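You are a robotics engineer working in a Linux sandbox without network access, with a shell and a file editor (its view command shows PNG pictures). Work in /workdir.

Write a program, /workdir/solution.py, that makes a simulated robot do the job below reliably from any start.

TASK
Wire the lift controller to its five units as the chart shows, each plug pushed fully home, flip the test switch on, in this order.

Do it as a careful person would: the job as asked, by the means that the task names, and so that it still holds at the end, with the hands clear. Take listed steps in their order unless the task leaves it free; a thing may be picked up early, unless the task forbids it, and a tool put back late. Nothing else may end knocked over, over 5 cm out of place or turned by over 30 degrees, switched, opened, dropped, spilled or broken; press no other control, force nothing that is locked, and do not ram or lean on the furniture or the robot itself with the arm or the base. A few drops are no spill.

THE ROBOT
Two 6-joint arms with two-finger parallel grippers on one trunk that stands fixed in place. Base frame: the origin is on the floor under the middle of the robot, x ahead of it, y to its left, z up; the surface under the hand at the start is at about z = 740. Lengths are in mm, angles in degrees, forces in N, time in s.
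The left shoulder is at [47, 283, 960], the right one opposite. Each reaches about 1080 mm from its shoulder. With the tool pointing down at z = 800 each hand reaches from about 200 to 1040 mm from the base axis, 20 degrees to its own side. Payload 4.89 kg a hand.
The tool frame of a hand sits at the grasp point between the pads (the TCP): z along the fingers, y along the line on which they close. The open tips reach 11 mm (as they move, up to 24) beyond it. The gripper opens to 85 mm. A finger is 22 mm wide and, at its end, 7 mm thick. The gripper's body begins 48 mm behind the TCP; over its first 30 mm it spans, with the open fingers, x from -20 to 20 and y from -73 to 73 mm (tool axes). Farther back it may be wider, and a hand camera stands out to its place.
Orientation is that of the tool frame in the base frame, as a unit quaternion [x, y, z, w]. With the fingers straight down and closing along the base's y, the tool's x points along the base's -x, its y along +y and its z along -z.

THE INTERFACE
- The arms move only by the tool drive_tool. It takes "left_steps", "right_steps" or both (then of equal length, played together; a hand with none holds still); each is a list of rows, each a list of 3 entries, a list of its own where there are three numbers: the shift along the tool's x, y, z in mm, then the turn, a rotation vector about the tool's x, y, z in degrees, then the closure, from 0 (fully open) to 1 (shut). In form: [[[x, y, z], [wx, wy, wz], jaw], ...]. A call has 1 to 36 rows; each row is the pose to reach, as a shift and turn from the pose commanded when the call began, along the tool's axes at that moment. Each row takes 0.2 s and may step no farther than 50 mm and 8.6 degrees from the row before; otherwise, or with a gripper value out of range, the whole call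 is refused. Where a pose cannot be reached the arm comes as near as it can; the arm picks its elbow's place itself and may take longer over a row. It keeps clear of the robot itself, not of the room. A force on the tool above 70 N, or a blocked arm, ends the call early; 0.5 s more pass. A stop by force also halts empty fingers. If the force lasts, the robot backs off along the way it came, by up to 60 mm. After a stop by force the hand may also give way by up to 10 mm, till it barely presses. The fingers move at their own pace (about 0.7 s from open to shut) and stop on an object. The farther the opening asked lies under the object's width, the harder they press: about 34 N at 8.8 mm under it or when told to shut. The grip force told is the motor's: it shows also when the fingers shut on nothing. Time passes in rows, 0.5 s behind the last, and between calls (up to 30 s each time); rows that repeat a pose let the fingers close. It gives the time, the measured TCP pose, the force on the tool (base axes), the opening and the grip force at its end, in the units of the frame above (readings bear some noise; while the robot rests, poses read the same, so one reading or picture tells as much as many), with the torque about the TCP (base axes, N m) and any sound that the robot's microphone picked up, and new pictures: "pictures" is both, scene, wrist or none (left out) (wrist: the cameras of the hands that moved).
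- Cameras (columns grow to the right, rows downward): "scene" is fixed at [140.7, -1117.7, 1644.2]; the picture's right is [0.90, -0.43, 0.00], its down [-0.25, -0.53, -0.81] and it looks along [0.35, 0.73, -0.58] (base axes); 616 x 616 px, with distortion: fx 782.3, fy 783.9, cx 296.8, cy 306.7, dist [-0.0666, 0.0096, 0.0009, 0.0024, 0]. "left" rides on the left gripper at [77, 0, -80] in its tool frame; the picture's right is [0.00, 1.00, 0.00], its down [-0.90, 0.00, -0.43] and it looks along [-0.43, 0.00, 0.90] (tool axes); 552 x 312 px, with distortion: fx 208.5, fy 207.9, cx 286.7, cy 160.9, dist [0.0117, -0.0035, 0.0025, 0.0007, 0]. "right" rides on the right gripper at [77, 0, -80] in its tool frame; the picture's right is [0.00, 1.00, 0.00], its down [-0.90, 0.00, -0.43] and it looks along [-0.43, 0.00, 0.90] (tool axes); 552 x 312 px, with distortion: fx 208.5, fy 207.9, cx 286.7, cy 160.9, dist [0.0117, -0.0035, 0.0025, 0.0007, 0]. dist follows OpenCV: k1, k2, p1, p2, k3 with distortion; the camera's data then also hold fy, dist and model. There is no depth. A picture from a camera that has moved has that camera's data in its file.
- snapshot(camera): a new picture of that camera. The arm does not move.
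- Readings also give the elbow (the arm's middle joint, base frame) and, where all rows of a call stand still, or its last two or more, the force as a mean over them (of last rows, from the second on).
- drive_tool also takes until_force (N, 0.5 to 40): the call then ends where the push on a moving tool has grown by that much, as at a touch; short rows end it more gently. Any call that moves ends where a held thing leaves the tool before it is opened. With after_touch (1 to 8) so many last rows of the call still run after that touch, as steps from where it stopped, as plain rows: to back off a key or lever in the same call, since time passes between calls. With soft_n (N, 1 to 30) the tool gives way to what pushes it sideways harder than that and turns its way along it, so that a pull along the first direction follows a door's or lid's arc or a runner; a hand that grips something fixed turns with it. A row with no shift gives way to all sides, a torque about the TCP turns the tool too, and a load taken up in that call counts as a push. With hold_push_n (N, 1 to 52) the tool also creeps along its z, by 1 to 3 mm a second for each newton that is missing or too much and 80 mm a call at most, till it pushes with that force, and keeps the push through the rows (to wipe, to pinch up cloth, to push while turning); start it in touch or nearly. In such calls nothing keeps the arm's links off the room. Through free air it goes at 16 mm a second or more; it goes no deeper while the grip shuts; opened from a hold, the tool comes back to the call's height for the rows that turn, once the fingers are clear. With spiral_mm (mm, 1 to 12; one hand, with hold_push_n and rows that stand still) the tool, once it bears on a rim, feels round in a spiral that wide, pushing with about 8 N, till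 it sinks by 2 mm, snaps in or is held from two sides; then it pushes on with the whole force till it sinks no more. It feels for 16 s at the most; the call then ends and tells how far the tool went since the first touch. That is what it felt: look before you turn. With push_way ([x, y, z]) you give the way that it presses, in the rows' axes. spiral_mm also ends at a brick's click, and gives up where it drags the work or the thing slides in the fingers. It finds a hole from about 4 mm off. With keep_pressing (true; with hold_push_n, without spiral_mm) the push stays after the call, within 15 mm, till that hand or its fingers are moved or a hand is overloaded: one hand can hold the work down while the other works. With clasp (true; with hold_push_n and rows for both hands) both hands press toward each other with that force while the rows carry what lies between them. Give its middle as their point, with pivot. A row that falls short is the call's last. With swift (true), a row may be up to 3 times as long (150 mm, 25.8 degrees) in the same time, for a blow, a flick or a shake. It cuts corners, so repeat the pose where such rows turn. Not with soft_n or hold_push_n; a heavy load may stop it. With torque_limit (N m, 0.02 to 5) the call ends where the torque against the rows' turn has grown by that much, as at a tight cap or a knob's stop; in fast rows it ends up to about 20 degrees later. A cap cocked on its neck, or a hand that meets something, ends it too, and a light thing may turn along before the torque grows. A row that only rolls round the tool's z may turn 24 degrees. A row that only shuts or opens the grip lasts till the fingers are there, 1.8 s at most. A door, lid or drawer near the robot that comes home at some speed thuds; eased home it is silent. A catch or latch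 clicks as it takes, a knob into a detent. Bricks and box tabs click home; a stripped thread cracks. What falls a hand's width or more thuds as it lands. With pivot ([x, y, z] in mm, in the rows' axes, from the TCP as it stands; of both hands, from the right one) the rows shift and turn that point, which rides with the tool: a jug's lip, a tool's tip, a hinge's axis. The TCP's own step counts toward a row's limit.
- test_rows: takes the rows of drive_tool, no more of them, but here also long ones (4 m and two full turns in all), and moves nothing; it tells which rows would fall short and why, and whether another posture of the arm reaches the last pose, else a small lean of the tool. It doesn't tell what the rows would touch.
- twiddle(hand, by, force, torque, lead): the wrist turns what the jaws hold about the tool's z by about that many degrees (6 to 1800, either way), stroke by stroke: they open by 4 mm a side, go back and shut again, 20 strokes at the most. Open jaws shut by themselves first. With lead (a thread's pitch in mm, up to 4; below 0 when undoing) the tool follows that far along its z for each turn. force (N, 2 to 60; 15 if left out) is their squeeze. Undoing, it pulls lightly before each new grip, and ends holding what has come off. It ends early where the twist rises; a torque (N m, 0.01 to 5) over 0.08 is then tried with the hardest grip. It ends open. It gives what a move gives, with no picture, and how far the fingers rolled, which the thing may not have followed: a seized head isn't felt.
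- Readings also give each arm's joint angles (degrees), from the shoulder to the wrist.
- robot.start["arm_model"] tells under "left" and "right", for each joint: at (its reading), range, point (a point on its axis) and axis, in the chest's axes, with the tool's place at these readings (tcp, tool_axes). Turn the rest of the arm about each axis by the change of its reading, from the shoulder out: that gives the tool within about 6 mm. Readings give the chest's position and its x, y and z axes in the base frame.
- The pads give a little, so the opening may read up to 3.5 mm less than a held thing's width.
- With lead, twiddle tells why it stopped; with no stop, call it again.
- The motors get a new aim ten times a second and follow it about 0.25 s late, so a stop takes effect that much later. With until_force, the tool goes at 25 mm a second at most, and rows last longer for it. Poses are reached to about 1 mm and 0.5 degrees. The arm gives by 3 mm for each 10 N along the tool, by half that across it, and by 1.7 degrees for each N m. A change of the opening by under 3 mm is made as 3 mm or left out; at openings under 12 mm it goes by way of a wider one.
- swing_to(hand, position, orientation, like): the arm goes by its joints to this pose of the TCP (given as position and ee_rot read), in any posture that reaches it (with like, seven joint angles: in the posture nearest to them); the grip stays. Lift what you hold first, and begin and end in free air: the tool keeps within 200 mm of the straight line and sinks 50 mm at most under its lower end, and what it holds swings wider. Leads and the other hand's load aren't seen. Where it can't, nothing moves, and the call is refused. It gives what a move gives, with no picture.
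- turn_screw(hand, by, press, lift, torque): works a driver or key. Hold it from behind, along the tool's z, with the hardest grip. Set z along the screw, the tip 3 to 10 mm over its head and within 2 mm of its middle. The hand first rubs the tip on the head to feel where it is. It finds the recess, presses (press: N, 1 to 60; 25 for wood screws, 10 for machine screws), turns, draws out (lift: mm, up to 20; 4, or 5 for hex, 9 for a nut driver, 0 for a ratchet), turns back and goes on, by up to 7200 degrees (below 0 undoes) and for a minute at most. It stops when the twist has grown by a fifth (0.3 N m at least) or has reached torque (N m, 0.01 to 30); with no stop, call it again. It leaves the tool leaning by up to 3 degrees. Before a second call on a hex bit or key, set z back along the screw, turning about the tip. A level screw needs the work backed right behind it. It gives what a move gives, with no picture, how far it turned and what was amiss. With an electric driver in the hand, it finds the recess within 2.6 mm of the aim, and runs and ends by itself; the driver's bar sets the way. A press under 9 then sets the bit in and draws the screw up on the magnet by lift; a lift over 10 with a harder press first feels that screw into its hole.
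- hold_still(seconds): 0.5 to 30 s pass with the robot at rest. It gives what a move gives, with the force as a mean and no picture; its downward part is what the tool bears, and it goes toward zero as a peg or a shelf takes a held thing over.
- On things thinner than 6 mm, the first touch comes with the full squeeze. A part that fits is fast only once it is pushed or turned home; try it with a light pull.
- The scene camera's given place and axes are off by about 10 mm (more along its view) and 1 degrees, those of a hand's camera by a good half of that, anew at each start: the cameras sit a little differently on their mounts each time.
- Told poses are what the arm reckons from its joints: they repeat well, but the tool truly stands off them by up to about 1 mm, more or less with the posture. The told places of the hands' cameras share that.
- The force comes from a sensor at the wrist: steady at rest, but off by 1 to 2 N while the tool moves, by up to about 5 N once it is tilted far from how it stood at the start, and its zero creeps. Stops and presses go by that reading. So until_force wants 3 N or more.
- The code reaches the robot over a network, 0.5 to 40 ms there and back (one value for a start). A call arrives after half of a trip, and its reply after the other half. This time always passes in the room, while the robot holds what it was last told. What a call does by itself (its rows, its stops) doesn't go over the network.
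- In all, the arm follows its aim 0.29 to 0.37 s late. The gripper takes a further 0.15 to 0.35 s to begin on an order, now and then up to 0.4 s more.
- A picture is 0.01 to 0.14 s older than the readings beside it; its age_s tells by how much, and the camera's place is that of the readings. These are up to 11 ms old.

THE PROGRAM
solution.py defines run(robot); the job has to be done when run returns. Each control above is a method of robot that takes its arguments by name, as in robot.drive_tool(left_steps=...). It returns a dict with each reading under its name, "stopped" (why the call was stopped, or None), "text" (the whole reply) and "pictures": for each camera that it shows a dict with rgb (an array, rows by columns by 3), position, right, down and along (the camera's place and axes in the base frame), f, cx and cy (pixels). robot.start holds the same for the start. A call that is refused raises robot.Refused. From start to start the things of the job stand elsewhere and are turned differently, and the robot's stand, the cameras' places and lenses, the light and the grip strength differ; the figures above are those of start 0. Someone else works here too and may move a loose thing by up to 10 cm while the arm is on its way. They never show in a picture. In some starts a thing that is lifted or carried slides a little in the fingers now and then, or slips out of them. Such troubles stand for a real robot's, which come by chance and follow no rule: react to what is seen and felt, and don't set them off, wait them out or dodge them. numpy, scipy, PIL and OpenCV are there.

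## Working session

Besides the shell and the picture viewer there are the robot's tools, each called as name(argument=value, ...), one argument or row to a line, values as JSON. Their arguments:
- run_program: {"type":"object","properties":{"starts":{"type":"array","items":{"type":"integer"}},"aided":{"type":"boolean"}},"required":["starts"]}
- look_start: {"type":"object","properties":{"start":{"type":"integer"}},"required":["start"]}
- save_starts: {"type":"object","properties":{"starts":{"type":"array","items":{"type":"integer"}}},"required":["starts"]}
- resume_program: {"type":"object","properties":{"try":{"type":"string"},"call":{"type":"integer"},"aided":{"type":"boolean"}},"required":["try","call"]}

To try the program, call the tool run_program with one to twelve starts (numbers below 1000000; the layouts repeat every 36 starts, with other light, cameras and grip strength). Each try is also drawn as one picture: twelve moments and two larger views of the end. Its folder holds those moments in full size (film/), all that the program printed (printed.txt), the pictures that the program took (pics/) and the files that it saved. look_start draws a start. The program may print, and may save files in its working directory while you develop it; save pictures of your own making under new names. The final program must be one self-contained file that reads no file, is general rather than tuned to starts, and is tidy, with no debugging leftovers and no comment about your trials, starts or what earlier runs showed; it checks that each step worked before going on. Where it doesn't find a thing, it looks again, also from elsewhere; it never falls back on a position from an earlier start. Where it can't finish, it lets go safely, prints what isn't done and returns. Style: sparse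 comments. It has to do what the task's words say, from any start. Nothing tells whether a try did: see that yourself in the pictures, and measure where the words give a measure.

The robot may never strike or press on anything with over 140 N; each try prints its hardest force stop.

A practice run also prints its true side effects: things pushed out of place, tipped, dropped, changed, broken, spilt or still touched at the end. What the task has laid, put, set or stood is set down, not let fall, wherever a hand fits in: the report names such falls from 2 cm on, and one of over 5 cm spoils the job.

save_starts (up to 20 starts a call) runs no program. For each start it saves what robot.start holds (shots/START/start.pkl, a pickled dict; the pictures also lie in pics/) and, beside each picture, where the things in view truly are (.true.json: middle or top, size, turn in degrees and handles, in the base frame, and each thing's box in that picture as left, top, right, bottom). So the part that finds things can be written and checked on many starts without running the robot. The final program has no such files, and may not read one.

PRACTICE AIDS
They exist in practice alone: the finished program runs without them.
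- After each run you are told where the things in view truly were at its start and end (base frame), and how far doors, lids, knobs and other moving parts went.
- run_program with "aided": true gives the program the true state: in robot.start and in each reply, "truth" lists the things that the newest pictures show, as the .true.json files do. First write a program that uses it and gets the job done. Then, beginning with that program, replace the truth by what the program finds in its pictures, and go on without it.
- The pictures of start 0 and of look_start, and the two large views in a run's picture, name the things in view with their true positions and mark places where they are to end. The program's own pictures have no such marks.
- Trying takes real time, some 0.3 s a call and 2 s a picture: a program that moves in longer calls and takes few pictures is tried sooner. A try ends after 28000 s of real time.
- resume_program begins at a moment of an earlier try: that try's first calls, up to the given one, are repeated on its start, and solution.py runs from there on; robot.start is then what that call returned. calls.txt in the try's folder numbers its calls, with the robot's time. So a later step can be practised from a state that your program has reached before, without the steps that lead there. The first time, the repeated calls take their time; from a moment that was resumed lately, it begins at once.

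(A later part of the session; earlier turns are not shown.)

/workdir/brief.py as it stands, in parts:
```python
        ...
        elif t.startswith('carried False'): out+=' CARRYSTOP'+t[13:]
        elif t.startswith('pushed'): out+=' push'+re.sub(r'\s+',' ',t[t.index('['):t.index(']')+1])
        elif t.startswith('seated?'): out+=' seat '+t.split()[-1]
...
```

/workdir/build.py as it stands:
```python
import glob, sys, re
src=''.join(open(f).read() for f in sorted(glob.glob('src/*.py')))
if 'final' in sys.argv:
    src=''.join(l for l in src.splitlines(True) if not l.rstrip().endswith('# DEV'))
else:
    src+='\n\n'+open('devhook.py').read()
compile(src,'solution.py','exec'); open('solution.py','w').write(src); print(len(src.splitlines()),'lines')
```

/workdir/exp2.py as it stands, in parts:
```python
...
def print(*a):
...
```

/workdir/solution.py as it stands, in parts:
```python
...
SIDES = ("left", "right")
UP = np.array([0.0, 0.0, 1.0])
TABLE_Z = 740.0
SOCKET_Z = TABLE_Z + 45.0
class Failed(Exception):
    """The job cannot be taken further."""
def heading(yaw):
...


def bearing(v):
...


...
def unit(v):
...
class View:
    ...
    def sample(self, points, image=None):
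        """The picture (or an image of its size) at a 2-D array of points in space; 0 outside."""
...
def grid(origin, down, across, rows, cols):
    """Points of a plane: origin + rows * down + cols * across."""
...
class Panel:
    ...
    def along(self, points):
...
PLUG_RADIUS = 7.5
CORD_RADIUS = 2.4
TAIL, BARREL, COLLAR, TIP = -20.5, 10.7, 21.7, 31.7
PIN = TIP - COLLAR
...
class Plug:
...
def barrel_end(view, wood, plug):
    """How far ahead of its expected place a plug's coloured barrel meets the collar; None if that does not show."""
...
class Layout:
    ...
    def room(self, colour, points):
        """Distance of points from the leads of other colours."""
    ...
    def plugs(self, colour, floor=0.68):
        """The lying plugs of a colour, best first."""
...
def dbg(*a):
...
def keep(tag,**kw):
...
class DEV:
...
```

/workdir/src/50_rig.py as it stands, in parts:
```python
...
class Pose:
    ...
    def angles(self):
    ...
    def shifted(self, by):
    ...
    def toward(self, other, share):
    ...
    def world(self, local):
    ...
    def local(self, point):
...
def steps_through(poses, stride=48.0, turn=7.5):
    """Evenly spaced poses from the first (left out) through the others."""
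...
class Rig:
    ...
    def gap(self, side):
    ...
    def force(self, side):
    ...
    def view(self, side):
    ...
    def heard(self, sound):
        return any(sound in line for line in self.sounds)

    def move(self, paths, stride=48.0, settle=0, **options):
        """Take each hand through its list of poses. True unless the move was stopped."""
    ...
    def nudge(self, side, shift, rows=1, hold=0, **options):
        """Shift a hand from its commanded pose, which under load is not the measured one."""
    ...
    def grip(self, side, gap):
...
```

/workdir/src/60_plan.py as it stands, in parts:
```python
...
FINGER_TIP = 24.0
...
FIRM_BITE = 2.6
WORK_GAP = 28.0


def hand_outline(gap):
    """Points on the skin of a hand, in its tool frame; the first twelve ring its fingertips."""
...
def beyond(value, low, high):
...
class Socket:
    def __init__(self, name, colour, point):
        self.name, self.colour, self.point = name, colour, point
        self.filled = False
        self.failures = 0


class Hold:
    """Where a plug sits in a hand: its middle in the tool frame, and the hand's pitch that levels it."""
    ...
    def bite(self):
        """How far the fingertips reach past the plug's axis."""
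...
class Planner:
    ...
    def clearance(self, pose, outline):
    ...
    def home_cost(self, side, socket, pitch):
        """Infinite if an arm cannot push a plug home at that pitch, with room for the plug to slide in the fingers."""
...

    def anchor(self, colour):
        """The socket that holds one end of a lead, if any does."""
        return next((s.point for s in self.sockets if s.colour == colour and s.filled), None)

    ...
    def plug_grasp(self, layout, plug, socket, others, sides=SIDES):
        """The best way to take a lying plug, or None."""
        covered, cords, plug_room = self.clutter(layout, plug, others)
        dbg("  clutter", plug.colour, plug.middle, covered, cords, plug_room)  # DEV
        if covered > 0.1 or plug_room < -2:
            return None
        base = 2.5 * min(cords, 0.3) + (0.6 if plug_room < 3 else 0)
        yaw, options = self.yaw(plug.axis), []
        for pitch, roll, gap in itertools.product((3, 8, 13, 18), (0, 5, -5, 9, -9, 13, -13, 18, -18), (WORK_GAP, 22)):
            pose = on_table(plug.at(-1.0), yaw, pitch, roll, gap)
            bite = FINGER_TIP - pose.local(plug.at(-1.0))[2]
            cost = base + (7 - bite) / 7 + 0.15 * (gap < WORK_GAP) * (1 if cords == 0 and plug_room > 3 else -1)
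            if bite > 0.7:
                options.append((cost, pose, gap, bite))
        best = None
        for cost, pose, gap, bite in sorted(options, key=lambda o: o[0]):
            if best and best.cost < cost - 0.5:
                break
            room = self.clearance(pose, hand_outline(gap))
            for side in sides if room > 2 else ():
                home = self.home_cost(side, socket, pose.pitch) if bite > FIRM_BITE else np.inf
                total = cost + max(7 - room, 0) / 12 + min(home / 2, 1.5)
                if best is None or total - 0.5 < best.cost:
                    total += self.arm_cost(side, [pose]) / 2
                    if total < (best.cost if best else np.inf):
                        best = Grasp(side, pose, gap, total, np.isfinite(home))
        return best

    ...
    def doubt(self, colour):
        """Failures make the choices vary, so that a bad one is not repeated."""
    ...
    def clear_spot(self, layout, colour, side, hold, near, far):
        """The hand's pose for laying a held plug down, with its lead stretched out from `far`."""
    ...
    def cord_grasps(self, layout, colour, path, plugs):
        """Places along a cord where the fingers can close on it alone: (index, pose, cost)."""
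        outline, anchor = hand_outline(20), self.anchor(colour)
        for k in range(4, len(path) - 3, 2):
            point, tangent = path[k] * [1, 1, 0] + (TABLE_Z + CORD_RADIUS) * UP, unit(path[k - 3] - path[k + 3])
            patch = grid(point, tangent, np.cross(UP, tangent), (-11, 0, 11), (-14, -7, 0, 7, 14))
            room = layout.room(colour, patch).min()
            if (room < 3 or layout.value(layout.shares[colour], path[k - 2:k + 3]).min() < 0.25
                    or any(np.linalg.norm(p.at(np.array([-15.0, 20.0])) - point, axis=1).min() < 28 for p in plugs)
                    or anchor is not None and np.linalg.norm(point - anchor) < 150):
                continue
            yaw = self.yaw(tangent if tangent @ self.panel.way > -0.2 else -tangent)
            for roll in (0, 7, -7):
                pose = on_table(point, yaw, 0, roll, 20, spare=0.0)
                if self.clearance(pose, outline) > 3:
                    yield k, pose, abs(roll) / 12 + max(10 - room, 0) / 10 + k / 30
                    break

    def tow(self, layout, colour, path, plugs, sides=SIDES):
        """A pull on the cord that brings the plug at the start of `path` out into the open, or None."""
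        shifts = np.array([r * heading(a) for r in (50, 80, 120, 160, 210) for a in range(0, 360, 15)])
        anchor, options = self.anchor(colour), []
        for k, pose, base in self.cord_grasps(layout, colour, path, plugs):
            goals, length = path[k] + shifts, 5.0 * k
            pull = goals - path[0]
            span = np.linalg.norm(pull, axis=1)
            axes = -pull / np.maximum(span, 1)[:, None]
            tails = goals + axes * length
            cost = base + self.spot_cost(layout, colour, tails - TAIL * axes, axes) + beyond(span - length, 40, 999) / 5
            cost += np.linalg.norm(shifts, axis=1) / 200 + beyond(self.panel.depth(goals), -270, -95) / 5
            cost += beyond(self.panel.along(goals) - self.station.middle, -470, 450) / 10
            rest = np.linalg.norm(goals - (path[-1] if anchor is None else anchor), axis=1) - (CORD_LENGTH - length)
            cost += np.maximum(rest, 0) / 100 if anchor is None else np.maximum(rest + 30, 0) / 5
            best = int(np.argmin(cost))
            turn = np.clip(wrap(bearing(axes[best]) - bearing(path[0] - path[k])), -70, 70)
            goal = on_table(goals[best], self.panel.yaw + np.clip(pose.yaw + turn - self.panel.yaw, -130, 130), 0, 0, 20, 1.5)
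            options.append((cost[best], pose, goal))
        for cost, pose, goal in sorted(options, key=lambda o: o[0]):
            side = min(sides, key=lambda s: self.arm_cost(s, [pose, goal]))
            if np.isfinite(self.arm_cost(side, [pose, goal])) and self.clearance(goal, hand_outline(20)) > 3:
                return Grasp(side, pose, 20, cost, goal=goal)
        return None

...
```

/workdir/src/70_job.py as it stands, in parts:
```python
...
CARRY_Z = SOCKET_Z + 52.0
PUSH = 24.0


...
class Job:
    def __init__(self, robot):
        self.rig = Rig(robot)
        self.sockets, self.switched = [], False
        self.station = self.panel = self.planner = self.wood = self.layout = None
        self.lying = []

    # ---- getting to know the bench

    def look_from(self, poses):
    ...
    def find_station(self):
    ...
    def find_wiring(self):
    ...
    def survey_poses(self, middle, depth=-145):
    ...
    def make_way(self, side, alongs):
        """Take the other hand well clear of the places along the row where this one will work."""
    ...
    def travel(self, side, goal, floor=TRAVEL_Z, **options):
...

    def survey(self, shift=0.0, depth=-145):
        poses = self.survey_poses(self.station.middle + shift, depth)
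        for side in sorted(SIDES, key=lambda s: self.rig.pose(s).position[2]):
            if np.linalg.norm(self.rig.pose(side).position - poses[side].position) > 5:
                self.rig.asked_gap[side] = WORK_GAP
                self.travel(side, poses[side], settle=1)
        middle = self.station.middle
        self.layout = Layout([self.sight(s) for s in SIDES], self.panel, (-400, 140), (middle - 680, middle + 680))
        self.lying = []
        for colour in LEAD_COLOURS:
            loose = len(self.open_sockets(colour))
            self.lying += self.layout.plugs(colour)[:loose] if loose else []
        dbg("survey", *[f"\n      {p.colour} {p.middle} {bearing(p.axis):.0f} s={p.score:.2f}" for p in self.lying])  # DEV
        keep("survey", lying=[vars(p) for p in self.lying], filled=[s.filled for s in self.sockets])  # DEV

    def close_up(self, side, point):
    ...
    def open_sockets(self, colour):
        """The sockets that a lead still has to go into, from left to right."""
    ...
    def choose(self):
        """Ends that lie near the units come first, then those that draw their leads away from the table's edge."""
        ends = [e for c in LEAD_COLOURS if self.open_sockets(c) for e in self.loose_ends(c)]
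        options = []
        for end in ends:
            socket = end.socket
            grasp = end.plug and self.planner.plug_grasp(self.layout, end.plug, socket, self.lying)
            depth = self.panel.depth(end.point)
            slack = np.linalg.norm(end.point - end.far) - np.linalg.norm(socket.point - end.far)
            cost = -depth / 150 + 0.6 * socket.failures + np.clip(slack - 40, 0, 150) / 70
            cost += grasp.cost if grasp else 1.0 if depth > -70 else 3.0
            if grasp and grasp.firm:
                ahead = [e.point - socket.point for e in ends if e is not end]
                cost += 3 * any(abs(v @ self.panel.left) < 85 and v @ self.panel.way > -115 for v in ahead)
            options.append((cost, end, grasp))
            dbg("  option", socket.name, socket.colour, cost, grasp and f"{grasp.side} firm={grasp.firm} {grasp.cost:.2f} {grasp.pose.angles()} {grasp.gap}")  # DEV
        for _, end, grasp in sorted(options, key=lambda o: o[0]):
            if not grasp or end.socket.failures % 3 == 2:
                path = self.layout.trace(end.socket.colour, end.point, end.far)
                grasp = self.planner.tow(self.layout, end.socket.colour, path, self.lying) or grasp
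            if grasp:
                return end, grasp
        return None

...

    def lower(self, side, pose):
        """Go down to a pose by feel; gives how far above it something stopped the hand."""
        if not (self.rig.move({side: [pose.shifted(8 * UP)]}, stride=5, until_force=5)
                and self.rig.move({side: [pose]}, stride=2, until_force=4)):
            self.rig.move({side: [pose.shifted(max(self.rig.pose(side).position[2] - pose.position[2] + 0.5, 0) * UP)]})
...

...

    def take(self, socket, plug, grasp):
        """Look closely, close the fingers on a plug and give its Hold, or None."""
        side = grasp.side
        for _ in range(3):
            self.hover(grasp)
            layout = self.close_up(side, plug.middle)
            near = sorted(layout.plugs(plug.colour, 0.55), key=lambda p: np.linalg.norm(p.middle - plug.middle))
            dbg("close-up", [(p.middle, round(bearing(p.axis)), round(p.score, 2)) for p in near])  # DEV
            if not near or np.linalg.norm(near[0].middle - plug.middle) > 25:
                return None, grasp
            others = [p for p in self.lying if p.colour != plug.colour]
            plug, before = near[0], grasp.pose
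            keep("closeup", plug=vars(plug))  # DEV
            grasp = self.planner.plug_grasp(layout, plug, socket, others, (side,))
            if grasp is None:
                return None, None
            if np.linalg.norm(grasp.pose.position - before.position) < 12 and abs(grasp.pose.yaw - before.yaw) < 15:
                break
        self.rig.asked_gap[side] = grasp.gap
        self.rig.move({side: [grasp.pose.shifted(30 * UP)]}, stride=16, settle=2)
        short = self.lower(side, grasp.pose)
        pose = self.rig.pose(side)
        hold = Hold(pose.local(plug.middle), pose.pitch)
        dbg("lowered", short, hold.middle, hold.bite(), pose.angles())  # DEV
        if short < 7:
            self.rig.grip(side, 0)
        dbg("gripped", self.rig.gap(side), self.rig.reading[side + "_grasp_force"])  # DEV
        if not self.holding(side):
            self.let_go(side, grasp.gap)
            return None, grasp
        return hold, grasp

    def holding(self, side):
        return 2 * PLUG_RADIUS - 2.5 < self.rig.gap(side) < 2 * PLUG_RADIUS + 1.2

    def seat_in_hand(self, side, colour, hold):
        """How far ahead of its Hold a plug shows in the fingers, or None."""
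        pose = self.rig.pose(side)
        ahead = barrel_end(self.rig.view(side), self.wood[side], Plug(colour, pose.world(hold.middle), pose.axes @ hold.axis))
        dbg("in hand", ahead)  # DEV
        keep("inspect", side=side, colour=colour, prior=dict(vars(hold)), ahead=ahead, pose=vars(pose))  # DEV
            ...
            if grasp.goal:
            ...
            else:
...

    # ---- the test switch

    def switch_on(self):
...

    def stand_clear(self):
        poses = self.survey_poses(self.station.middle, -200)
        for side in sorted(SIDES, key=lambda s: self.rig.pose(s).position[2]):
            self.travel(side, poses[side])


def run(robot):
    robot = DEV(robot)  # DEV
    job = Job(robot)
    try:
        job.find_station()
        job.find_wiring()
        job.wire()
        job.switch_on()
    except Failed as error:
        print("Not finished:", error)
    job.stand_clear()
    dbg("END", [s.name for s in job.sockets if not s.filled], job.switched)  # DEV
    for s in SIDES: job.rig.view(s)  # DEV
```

View /workdir/tmp/a.png

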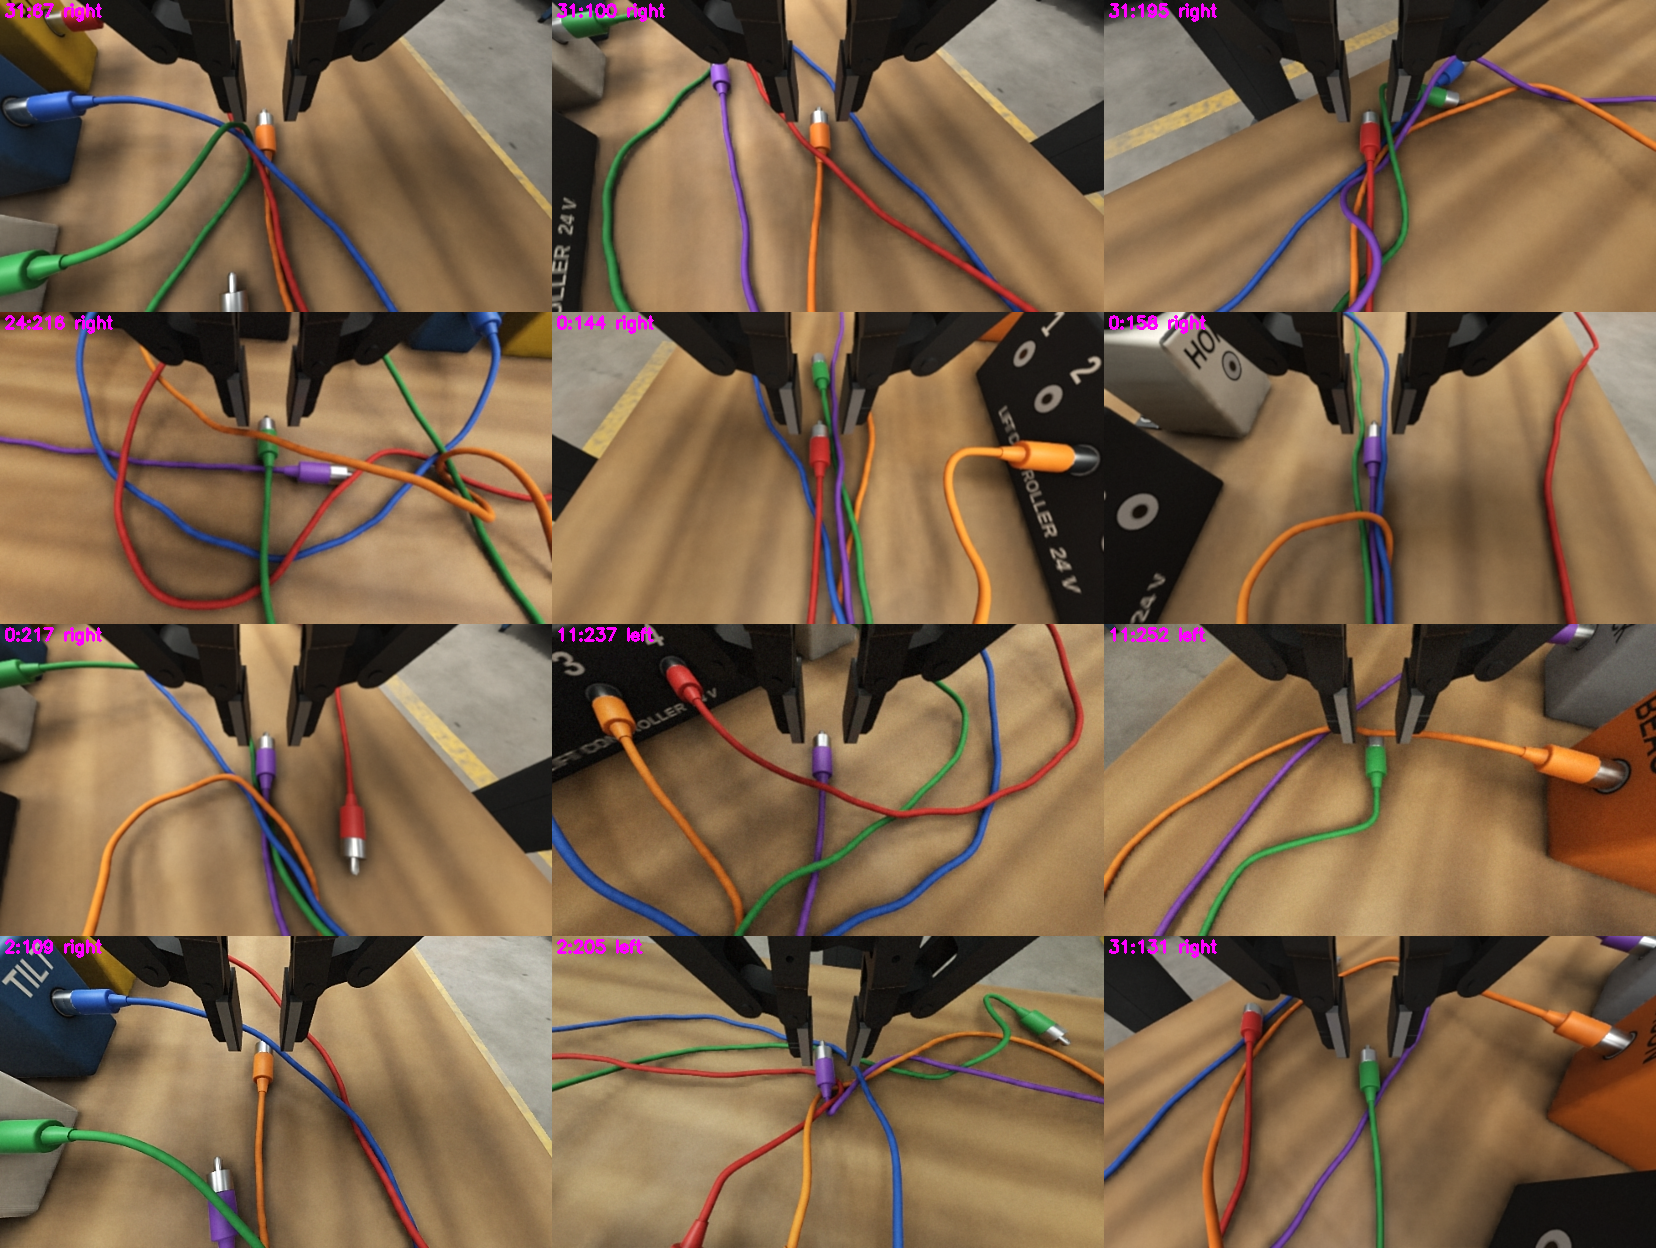

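```bash
cd /workdir && cp -r src tmp/src_011 && python3 - <<'EOF'
import re
def sub(path, old, new):
    s=open(path).read(); assert s.count(old)==1,(path,old[:50],s.count(old)); open(path,'w').write(s.replace(old,new))
def between(path, a, b, new):
    s=open(path).read(); i=s.index(a); j=s.index(b,i) if b else len(s); open(path,'w').write(s[:i]+new+s[j:])

sub('src/50_rig.py','''        return any(sound in line for line in self.sounds)
''','''        """How often a sound has been heard so far."""
        return sum(line.count(sound) for line in self.sounds)
''')
sub('src/60_plan.py','''        self.filled = False
        self.failures = 0
''','''        self.filled = False
        self.short_by = None
        self.blocked = self.inspected = False
        self.failures = 0
''')
sub('src/60_plan.py','''    def anchor(self, colour):
''','''    def at_socket(self, socket):
        """The hand and the Hold best suited to a plug that is in a socket."""
        side, pitch = min(itertools.product(SIDES, PITCHES), key=lambda o: self.home_cost(o[0], socket, o[1]) + o[1] / 100)
        return side, Hold([0, 0, FINGER_TIP - 7], pitch)

    def anchor(self, colour):
''')
sub('src/60_plan.py','itertools.product((3, 8, 13, 18), (0, 5','itertools.product(PITCHES, (0, 5')
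sub('src/60_plan.py','WORK_GAP = 28.0\n','WORK_GAP = 28.0\nPITCHES = (3, 8, 13, 18)\n')
sub('src/60_plan.py','''                    yield k, pose, abs(roll) / 12 + max(10 - room, 0) / 10 + k / 30
''','''                    yield k, pose, abs(roll) / 12 + max(10 - room, 0) / 10 + k / 20 + self.doubt(colour) * self.chance.random()
''')
sub('src/60_plan.py','''            cost += beyond(self.panel.along(goals) - self.station.middle, -470, 450) / 10
''','''            cost += beyond(self.panel.along(goals) - self.station.middle, -470, 450) / 10
            cost += np.clip(15 - layout.room(colour, goals), 0, None) / 20
''')

J='src/70_job.py'
sub(J,'PUSH = 24.0\n','''ARM_GIVE = 0.27
HARDEST_PUSH = 44.0
VIEWPOINTS = ((0, -145), (0, -145), (70, -105), (-70, -105), (0, -185), (160, -145), (-160, -145))
''')
sub(J,'''        self.lying = []

    # ---- getting''','''        self.lying = []
        self.rest = {s: np.zeros(3) for s in SIDES}

    # ---- getting''')
sub(J,'def survey(self, shift=0.0, depth=-145):','def survey(self, shift, depth):')
sub(J,'''            cost += grasp.cost if grasp else''','''            cost += grasp.cost + socket.blocked if grasp else''')
sub(J,'if not grasp or end.socket.failures % 3 == 2:','if not grasp or end.socket.blocked:')
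between(J,'    def lower(self, side, pose):','    def take(self, socket, plug, grasp):','''    def pull(self, side):
        """The force that things put on a hand."""
        return self.rig.force(side) - self.rest[side]

    def hover(self, side, pose, gap):
        self.rig.asked_gap[side] = gap
        self.travel(side, pose.shifted(45 * UP), settle=1)
        if np.linalg.norm(self.pull(side)) < 3:
            self.rest[side] = self.rig.force(side)

    def lower(self, side, pose):
        """Go down to a pose by feel; gives how far above it something stopped the hand."""
        if not (self.rig.move({side: [pose.shifted(8 * UP)]}, stride=5, until_force=5)
                and self.rig.move({side: [pose]}, stride=2, until_force=4)):
            self.rig.move({side: [pose.shifted(max(self.rig.pose(side).position[2] - pose.position[2] + 0.5, 0) * UP)]})
        return self.rig.pose(side).position[2] - pose.position[2]

    def give_way(self, side):
        """Follow a cord that pulls at the hand until it is slack."""
        for _ in range(6):
            pull = self.pull(side) * [1, 1, 0]
            goal = self.rig.pose(side).shifted(14 * unit(pull))
            if np.linalg.norm(pull) < 2.5 or self.planner.clearance(goal, hand_outline(self.rig.gap(side))) < 3:
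                return
            dbg("! giving way", pull)  # DEV
            self.rig.move({side: [goal]}, stride=7, settle=1)

    def let_go(self, side, gap=WORK_GAP, lift=48):
        """Open the fingers and rise by feel, since a taut cord clings to them."""
        self.rig.grip(side, gap)
        top = self.rig.pose(side).position[2] + lift
        for _ in range(6):
            here = self.rig.pose(side)
            risen = self.rig.move({side: [here.shifted((top - here.position[2]) * UP)]}, stride=16, settle=1, until_force=6)
            if risen and np.linalg.norm(self.pull(side)) < 2.5:
                return
            self.give_way(side)
            top = min(top + 30, TABLE_Z + 250)

    def haul(self, side, route):
        """Take a held lead through poses, for as long as it follows with a moderate pull."""
        steps = steps_through([self.rig.pose(side)] + route, 20)
        for _ in range(5):
            if self.rig.move({side: steps}, stride=21, settle=1, until_force=7):
                return True
            dbg("! tension", self.pull(side))  # DEV
            if np.linalg.norm(self.pull(side)) > 8 or self.rig.gap(side) < 1:
                break
            here = self.rig.pose(side)
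            nearest = np.argmin([np.linalg.norm(p.position - here.position) + abs(p.yaw - here.yaw) for p in steps])
            steps = steps[min(nearest + 1, len(steps) - 1):]
        return False

    def set_down(self, side, height, gap):
        here = self.rig.pose(side)
        self.lower(side, here.shifted((height - here.position[2]) * UP))
        self.let_go(side, gap, lift=110)

    def tow(self, colour, grasp):
        """Take a lead by its cord, and draw it up and over to where its plug will lie in the open."""
        side, pose, goal = grasp.side, grasp.pose, grasp.goal
        self.make_way(side, self.panel.along([pose.position, goal.position]))
        for _ in range(2):
            self.hover(side, pose, grasp.gap)
            offsets, across = np.arange(-22, 22.1, 0.5), heading(pose.yaw + 90)
            strip = grid(pose.world([0, 0, FINGER_TIP - CORD_RADIUS]), heading(pose.yaw), across, np.arange(-8, 9, 2), offsets)
            sight = self.sight(side)
            profile = ndimage.uniform_filter1d(sight.view.sample(strip, sight.shares[colour]).mean(0), 9)
            offset = offsets[np.argmax(profile - np.abs(offsets) / 80)]
            dbg("tow", colour, pose.position, pose.angles(), "->", goal.position, goal.angles(), profile.max(), offset)  # DEV
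            pose = pose.shifted(offset * across)
            if profile.max() < 0.3 or self.planner.clearance(pose, hand_outline(grasp.gap)) < 2:
                return
            if abs(offset) < 5:
                break
        if self.lower(side, pose) > 2.5 or not 2 < self.rig.grip(side, 0) < 6:
            dbg("  no cord", self.rig.gap(side))  # DEV
            self.let_go(side, grasp.gap, lift=80)
            return
        high = (CARRY_Z - TABLE_Z - FINGER_TIP) * UP
        route = [pose.shifted(20 * UP), pose.toward(goal, 0.25).shifted(high), pose.toward(goal, 0.8).shifted(high),
                 goal.shifted(25 * UP)]
        if min(self.planner.clearance(p, hand_outline(6)) for p in steps_through(route, 10)) < 3:
            route = self.planner.route(pose, route[-1], 6, CARRY_Z)
        if not self.haul(side, route):
            self.give_way(side)
        self.set_down(side, goal.position[2] + 4, grasp.gap)

''')
between(J,'    def take(self, socket, plug, grasp):','    # ---- the test switch','''    def take(self, socket, plug, grasp):
        """Look closely and close the fingers on a plug: its Hold (None on failure) and the grasp used."""
        side = grasp.side
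        for _ in range(3):
            self.hover(side, grasp.pose, grasp.gap)
            layout = self.close_up(side, plug.middle)
            near = sorted(layout.plugs(plug.colour, 0.55), key=lambda p: np.linalg.norm(p.middle - plug.middle))
            dbg("close-up", [(p.middle, round(bearing(p.axis)), round(p.score, 2)) for p in near])  # DEV
            if not near or np.linalg.norm(near[0].middle - plug.middle) > 25:
                return None, grasp
            others = [p for p in self.lying if p.colour != plug.colour]
            plug, before = near[0], grasp.pose
            keep("closeup", plug=vars(plug))  # DEV
            grasp = self.planner.plug_grasp(layout, plug, socket, others, (side,))
            if grasp is None:
                return None, None
            if np.linalg.norm(grasp.pose.position - before.position) < 12 and abs(grasp.pose.yaw - before.yaw) < 15:
                break
        self.rig.asked_gap[side] = grasp.gap
        self.rig.move({side: [grasp.pose.shifted(30 * UP)]}, stride=16, settle=2)
        short = self.lower(side, grasp.pose)
        pose = self.rig.pose(side)
        hold = Hold(pose.local(plug.middle), pose.pitch)
        dbg("lowered", short, hold.middle, hold.bite(), pose.angles())  # DEV
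        if short < 7:
            self.rig.grip(side, 0)
        dbg("gripped", self.rig.gap(side), self.rig.reading[side + "_grasp_force"])  # DEV
        if not self.holding(side):
            self.let_go(side, grasp.gap, lift=80)
            return None, grasp
        return hold, grasp

    def holding(self, side):
        return 2 * PLUG_RADIUS - 2.5 < self.rig.gap(side) < 2 * PLUG_RADIUS + 1.2

    def slip(self, side, colour, hold):
        """How far ahead of its Hold a plug shows in the fingers, or None."""
        pose = self.rig.pose(side)
        ahead = barrel_end(self.rig.view(side), self.wood[side], Plug(colour, pose.world(hold.middle), pose.axes @ hold.axis))
        dbg("in hand", ahead)  # DEV
        keep("inspect", side=side, colour=colour, prior=dict(vars(hold)), ahead=ahead, pose=vars(pose))  # DEV
        return ahead

    def carry(self, side, goal):
        """Bring a held plug to a pose, out of the units' way; False if it is held back or lost."""
        here = self.rig.pose(side)
        out = here.shifted(max(CARRY_Z - here.position[2], 0) * UP
                           - beyond(self.panel.depth(here.position), -999, -70) * self.panel.way)
        first = [here.shifted(15 * UP)] if here.position[2] < SOCKET_Z else []
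        arrived = self.haul(side, first + [out] + self.planner.route(out, goal, 2 * PLUG_RADIUS, CARRY_Z))
        dbg("carried", arrived, self.rig.gap(side), self.pull(side))  # DEV
        return arrived and self.holding(side)

    def lay_down(self, side, colour, hold, far):
        if not self.holding(side):
            self.let_go(side)
            return
        pose = self.planner.clear_spot(self.layout, colour, side, hold, self.rig.pose(side).world(hold.middle), far)
        dbg("lay down", pose.position, pose.angles())  # DEV
        self.make_way(side, [self.panel.along(pose.position)])
        if not self.carry(side, pose.shifted(25 * UP)):
            self.give_way(side)
        self.set_down(side, pose.position[2], WORK_GAP)

    # ---- at the sockets

    def press(self, side, socket, hold, limit):
        """Push straight on until the plug snaps in or resists with `limit`, then ease off; gives the pin's depth."""
        way, snaps = self.panel.way, self.rig.heard("snap")
        trace = []  # DEV
        for _ in range(14):
            push = -self.pull(side) @ way
            depth = TIP + (self.rig.pose(side).world(hold.middle) - socket.point) @ way
            trace.append(f"{depth:.1f}:{push:.0f}")  # DEV
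            if self.rig.heard("snap") > snaps or push > limit or depth > PIN + 4:
                break
            self.rig.nudge(side, np.clip((limit + 2 - push) * ARM_GIVE, 1, 4 if push < 3 else 2) * way, rows=2, hold=1)
        dbg("pressed", socket.name, *trace, self.pull(side))  # DEV
        self.rig.nudge(side, -max(push - 3, 0) * ARM_GIVE * way, rows=2)
        return depth

    def push_in(self, side, socket, hold):
        """Push a held plug home, feeling for the hole if its pin meets the face; True if it snapped in."""
        way, snaps = self.panel.way, self.rig.heard("snap")
        front = hold.pose(socket.point - (TIP + 3) * way, self.panel.yaw)
        self.rig.move({side: [front.shifted(-8 * way + 6 * UP), front]}, stride=12, settle=1, until_force=7)
        if self.press(side, socket, hold, 15) < 1.8 and self.rig.heard("snap") == snaps:
            self.rig.move({side: [front]}, settle=1)
            if self.rig.nudge(side, np.zeros(3), hold=2, hold_push_n=14, spiral_mm=6,
                              push_way=[float(v) for v in way @ self.rig.pose(side).axes]):
                self.rig.nudge(side, -7 * way, rows=2)
                self.rig.move({side: [front]}, settle=1)
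            dbg("! spiral", self.rig.pose(side).position - front.position)  # DEV
        if self.rig.heard("snap") == snaps:
            self.press(side, socket, hold, HARDEST_PUSH)
        return self.rig.heard("snap") > snaps

    def look_at(self, side, socket):
        """Note whether a socket's plug is home, partly in, or not there."""
        plug = Plug(socket.colour, socket.point - COLLAR * self.panel.way, self.panel.way)
        ahead = barrel_end(self.rig.view(side), self.wood[side], plug)
        dbg("seated?", socket.name, ahead)  # DEV
        socket.filled = ahead is not None and -2.5 < ahead < 4
        socket.short_by = -ahead if ahead is not None and -PIN + 1 < ahead <= -2.5 else None

    def inspect(self, sockets):
        for socket in sorted(sockets, key=lambda s: self.panel.along(s.point)):
            side, hold = self.planner.at_socket(socket)
            self.make_way(side, [self.panel.along(socket.point)])
            self.hover(side, hold.pose(socket.point - COLLAR * self.panel.way, self.panel.yaw).shifted(5 * UP), WORK_GAP)
            self.look_at(side, socket)
            socket.inspected = True

    def finish(self, side, socket, hold, snapped, far):
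        """Let go of a plug that is in its socket; take back one that is not."""
        if not snapped and self.holding(side):
            self.look_at(side, socket)
            if not socket.filled and (socket.short_by is None or socket.failures % 2):
                socket.short_by = None
                self.rig.move({side: [self.rig.pose(side).shifted(-25 * self.panel.way)]}, stride=8)
                self.lay_down(side, socket.colour, hold, far)
                return
        self.let_go(side)
        self.look_at(side, socket)

    def plug_in(self, end, grasp):
        side, socket, colour = grasp.side, end.socket, end.socket.colour
        self.make_way(side, self.panel.along([end.plug.middle, socket.point]))
        hold, grasp = self.take(socket, end.plug, grasp)
        socket.blocked, socket.inspected = hold is None, False
        if hold is None:
            return
        stand = socket.point - (TIP + 25) * self.panel.way + 36 * UP
        self.slip(side, colour, hold)  # DEV
        if grasp.firm and hold.bite() > 1.5 and self.carry(side, hold.pose(stand, self.panel.yaw)):
            ahead = self.slip(side, colour, hold)
            if ahead is not None and abs(ahead) < 3.5:
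                hold.middle += ahead * hold.axis
                self.finish(side, socket, hold, self.push_in(side, socket, hold), end.far)
                return
        self.lay_down(side, colour, hold, end.far)

    def press_home(self, socket):
        """Take a plug that stands partly in its socket and push it the rest of the way."""
        side, hold = self.planner.at_socket(socket)
        pose = hold.pose(socket.point - (COLLAR + socket.short_by) * self.panel.way, self.panel.yaw)
        self.make_way(side, [self.panel.along(socket.point)])
        self.hover(side, pose, WORK_GAP)
        snaps = self.rig.heard("snap")
        if self.lower(side, pose) < 3 and self.rig.grip(side, 0) and self.holding(side):
            self.press(side, socket, hold, HARDEST_PUSH)
        other = next(s for s in self.sockets if s.colour == socket.colour and s is not socket)
        self.finish(side, socket, hold, self.rig.heard("snap") > snaps, other.point)

    def advance(self, idle):
        """One step of the wiring; `idle` counts the steps since a plug last went in."""
        socket = next((s for s in self.sockets if s.short_by), None)
        if socket:
            dbg("=== doing", socket.name, socket.colour, "press home")  # DEV
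            self.press_home(socket)
        else:
            self.survey(*VIEWPOINTS[idle % len(VIEWPOINTS)])
            choice = self.choose()
            if choice is None:
                dbg("=== doing nothing")  # DEV
                return
            end, grasp = choice
            socket = end.socket
            dbg("=== doing", socket.name, socket.colour, grasp.side, "tow" if grasp.goal else "plug")  # DEV
            if end.plug is None and socket.failures and not socket.inspected:
                self.inspect(self.open_sockets(socket.colour))
            elif grasp.goal:
                self.tow(socket.colour, grasp)
                socket.blocked = False
            else:
                self.plug_in(end, grasp)
        socket.failures += not socket.filled

    def wire(self):
        idle, pops = 0, 0
        for _ in range(80):
            filled = sum(s.filled for s in self.sockets)
            self.advance(idle)
            idle = 0 if sum(s.filled for s in self.sockets) > filled else idle + 1
            if self.rig.heard("pop") > pops or all(s.filled for s in self.sockets):
                pops = self.rig.heard("pop")
                dbg("=== doing inspection")  # DEV
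                self.inspect([s for s in self.sockets if s.filled])
            if all(s.filled for s in self.sockets):
                return
            if idle > 25:
                break
            if DEV.clock > 1000: break  # DEV
        raise Failed("some plugs could not be brought home")

''')
between(J,'    def stand_clear(self):',None,'''    def stand_clear(self):
        """Put down whatever a hand holds, and take both hands away."""
        if self.planner is None:
            return
        poses = self.survey_poses(self.station.middle, -200)
        for side in sorted(SIDES, key=lambda s: self.rig.pose(s).position[2]):
            if self.rig.asked_gap[side] == 0:
                self.set_down(side, TABLE_Z + FINGER_TIP + 2, WORK_GAP)
            self.travel(side, poses[side])

    def report(self):
        if not self.sockets:
            print("Not done: the wiring.")
        for socket in self.sockets:
            if not socket.filled:
                print(f"Not done: the {socket.colour} plug in {socket.name}.")
        print("All five leads are in and the test switch is on." if self.switched else "Not done: the test switch.")


def run(robot):
    robot = DEV(robot)  # DEV
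    job = Job(robot)
    try:
        job.find_station()
        job.find_wiring()
        job.wire()
        job.switch_on()
    except (Failed, robot.Refused) as error:
        print("Stopped:", error)
    job.stand_clear()
    job.report()
    dbg("END", [s.name for s in job.sockets if not s.filled], job.switched)  # DEV
    for s in SIDES: job.rig.view(s)  # DEV
''')
sub('brief.py',"        elif t.startswith('pushed')","        elif t.startswith('pressed'): out+=' P('+' '.join(re.findall(r'-?[\\d.]+:-?\\d+',t)[-4:])+')'\n        elif t.startswith('pushed')")
EOF
python3 build.py && python3 -m pyflakes solution.py 2>/dev/null | head
```

```text
1617 lines
```

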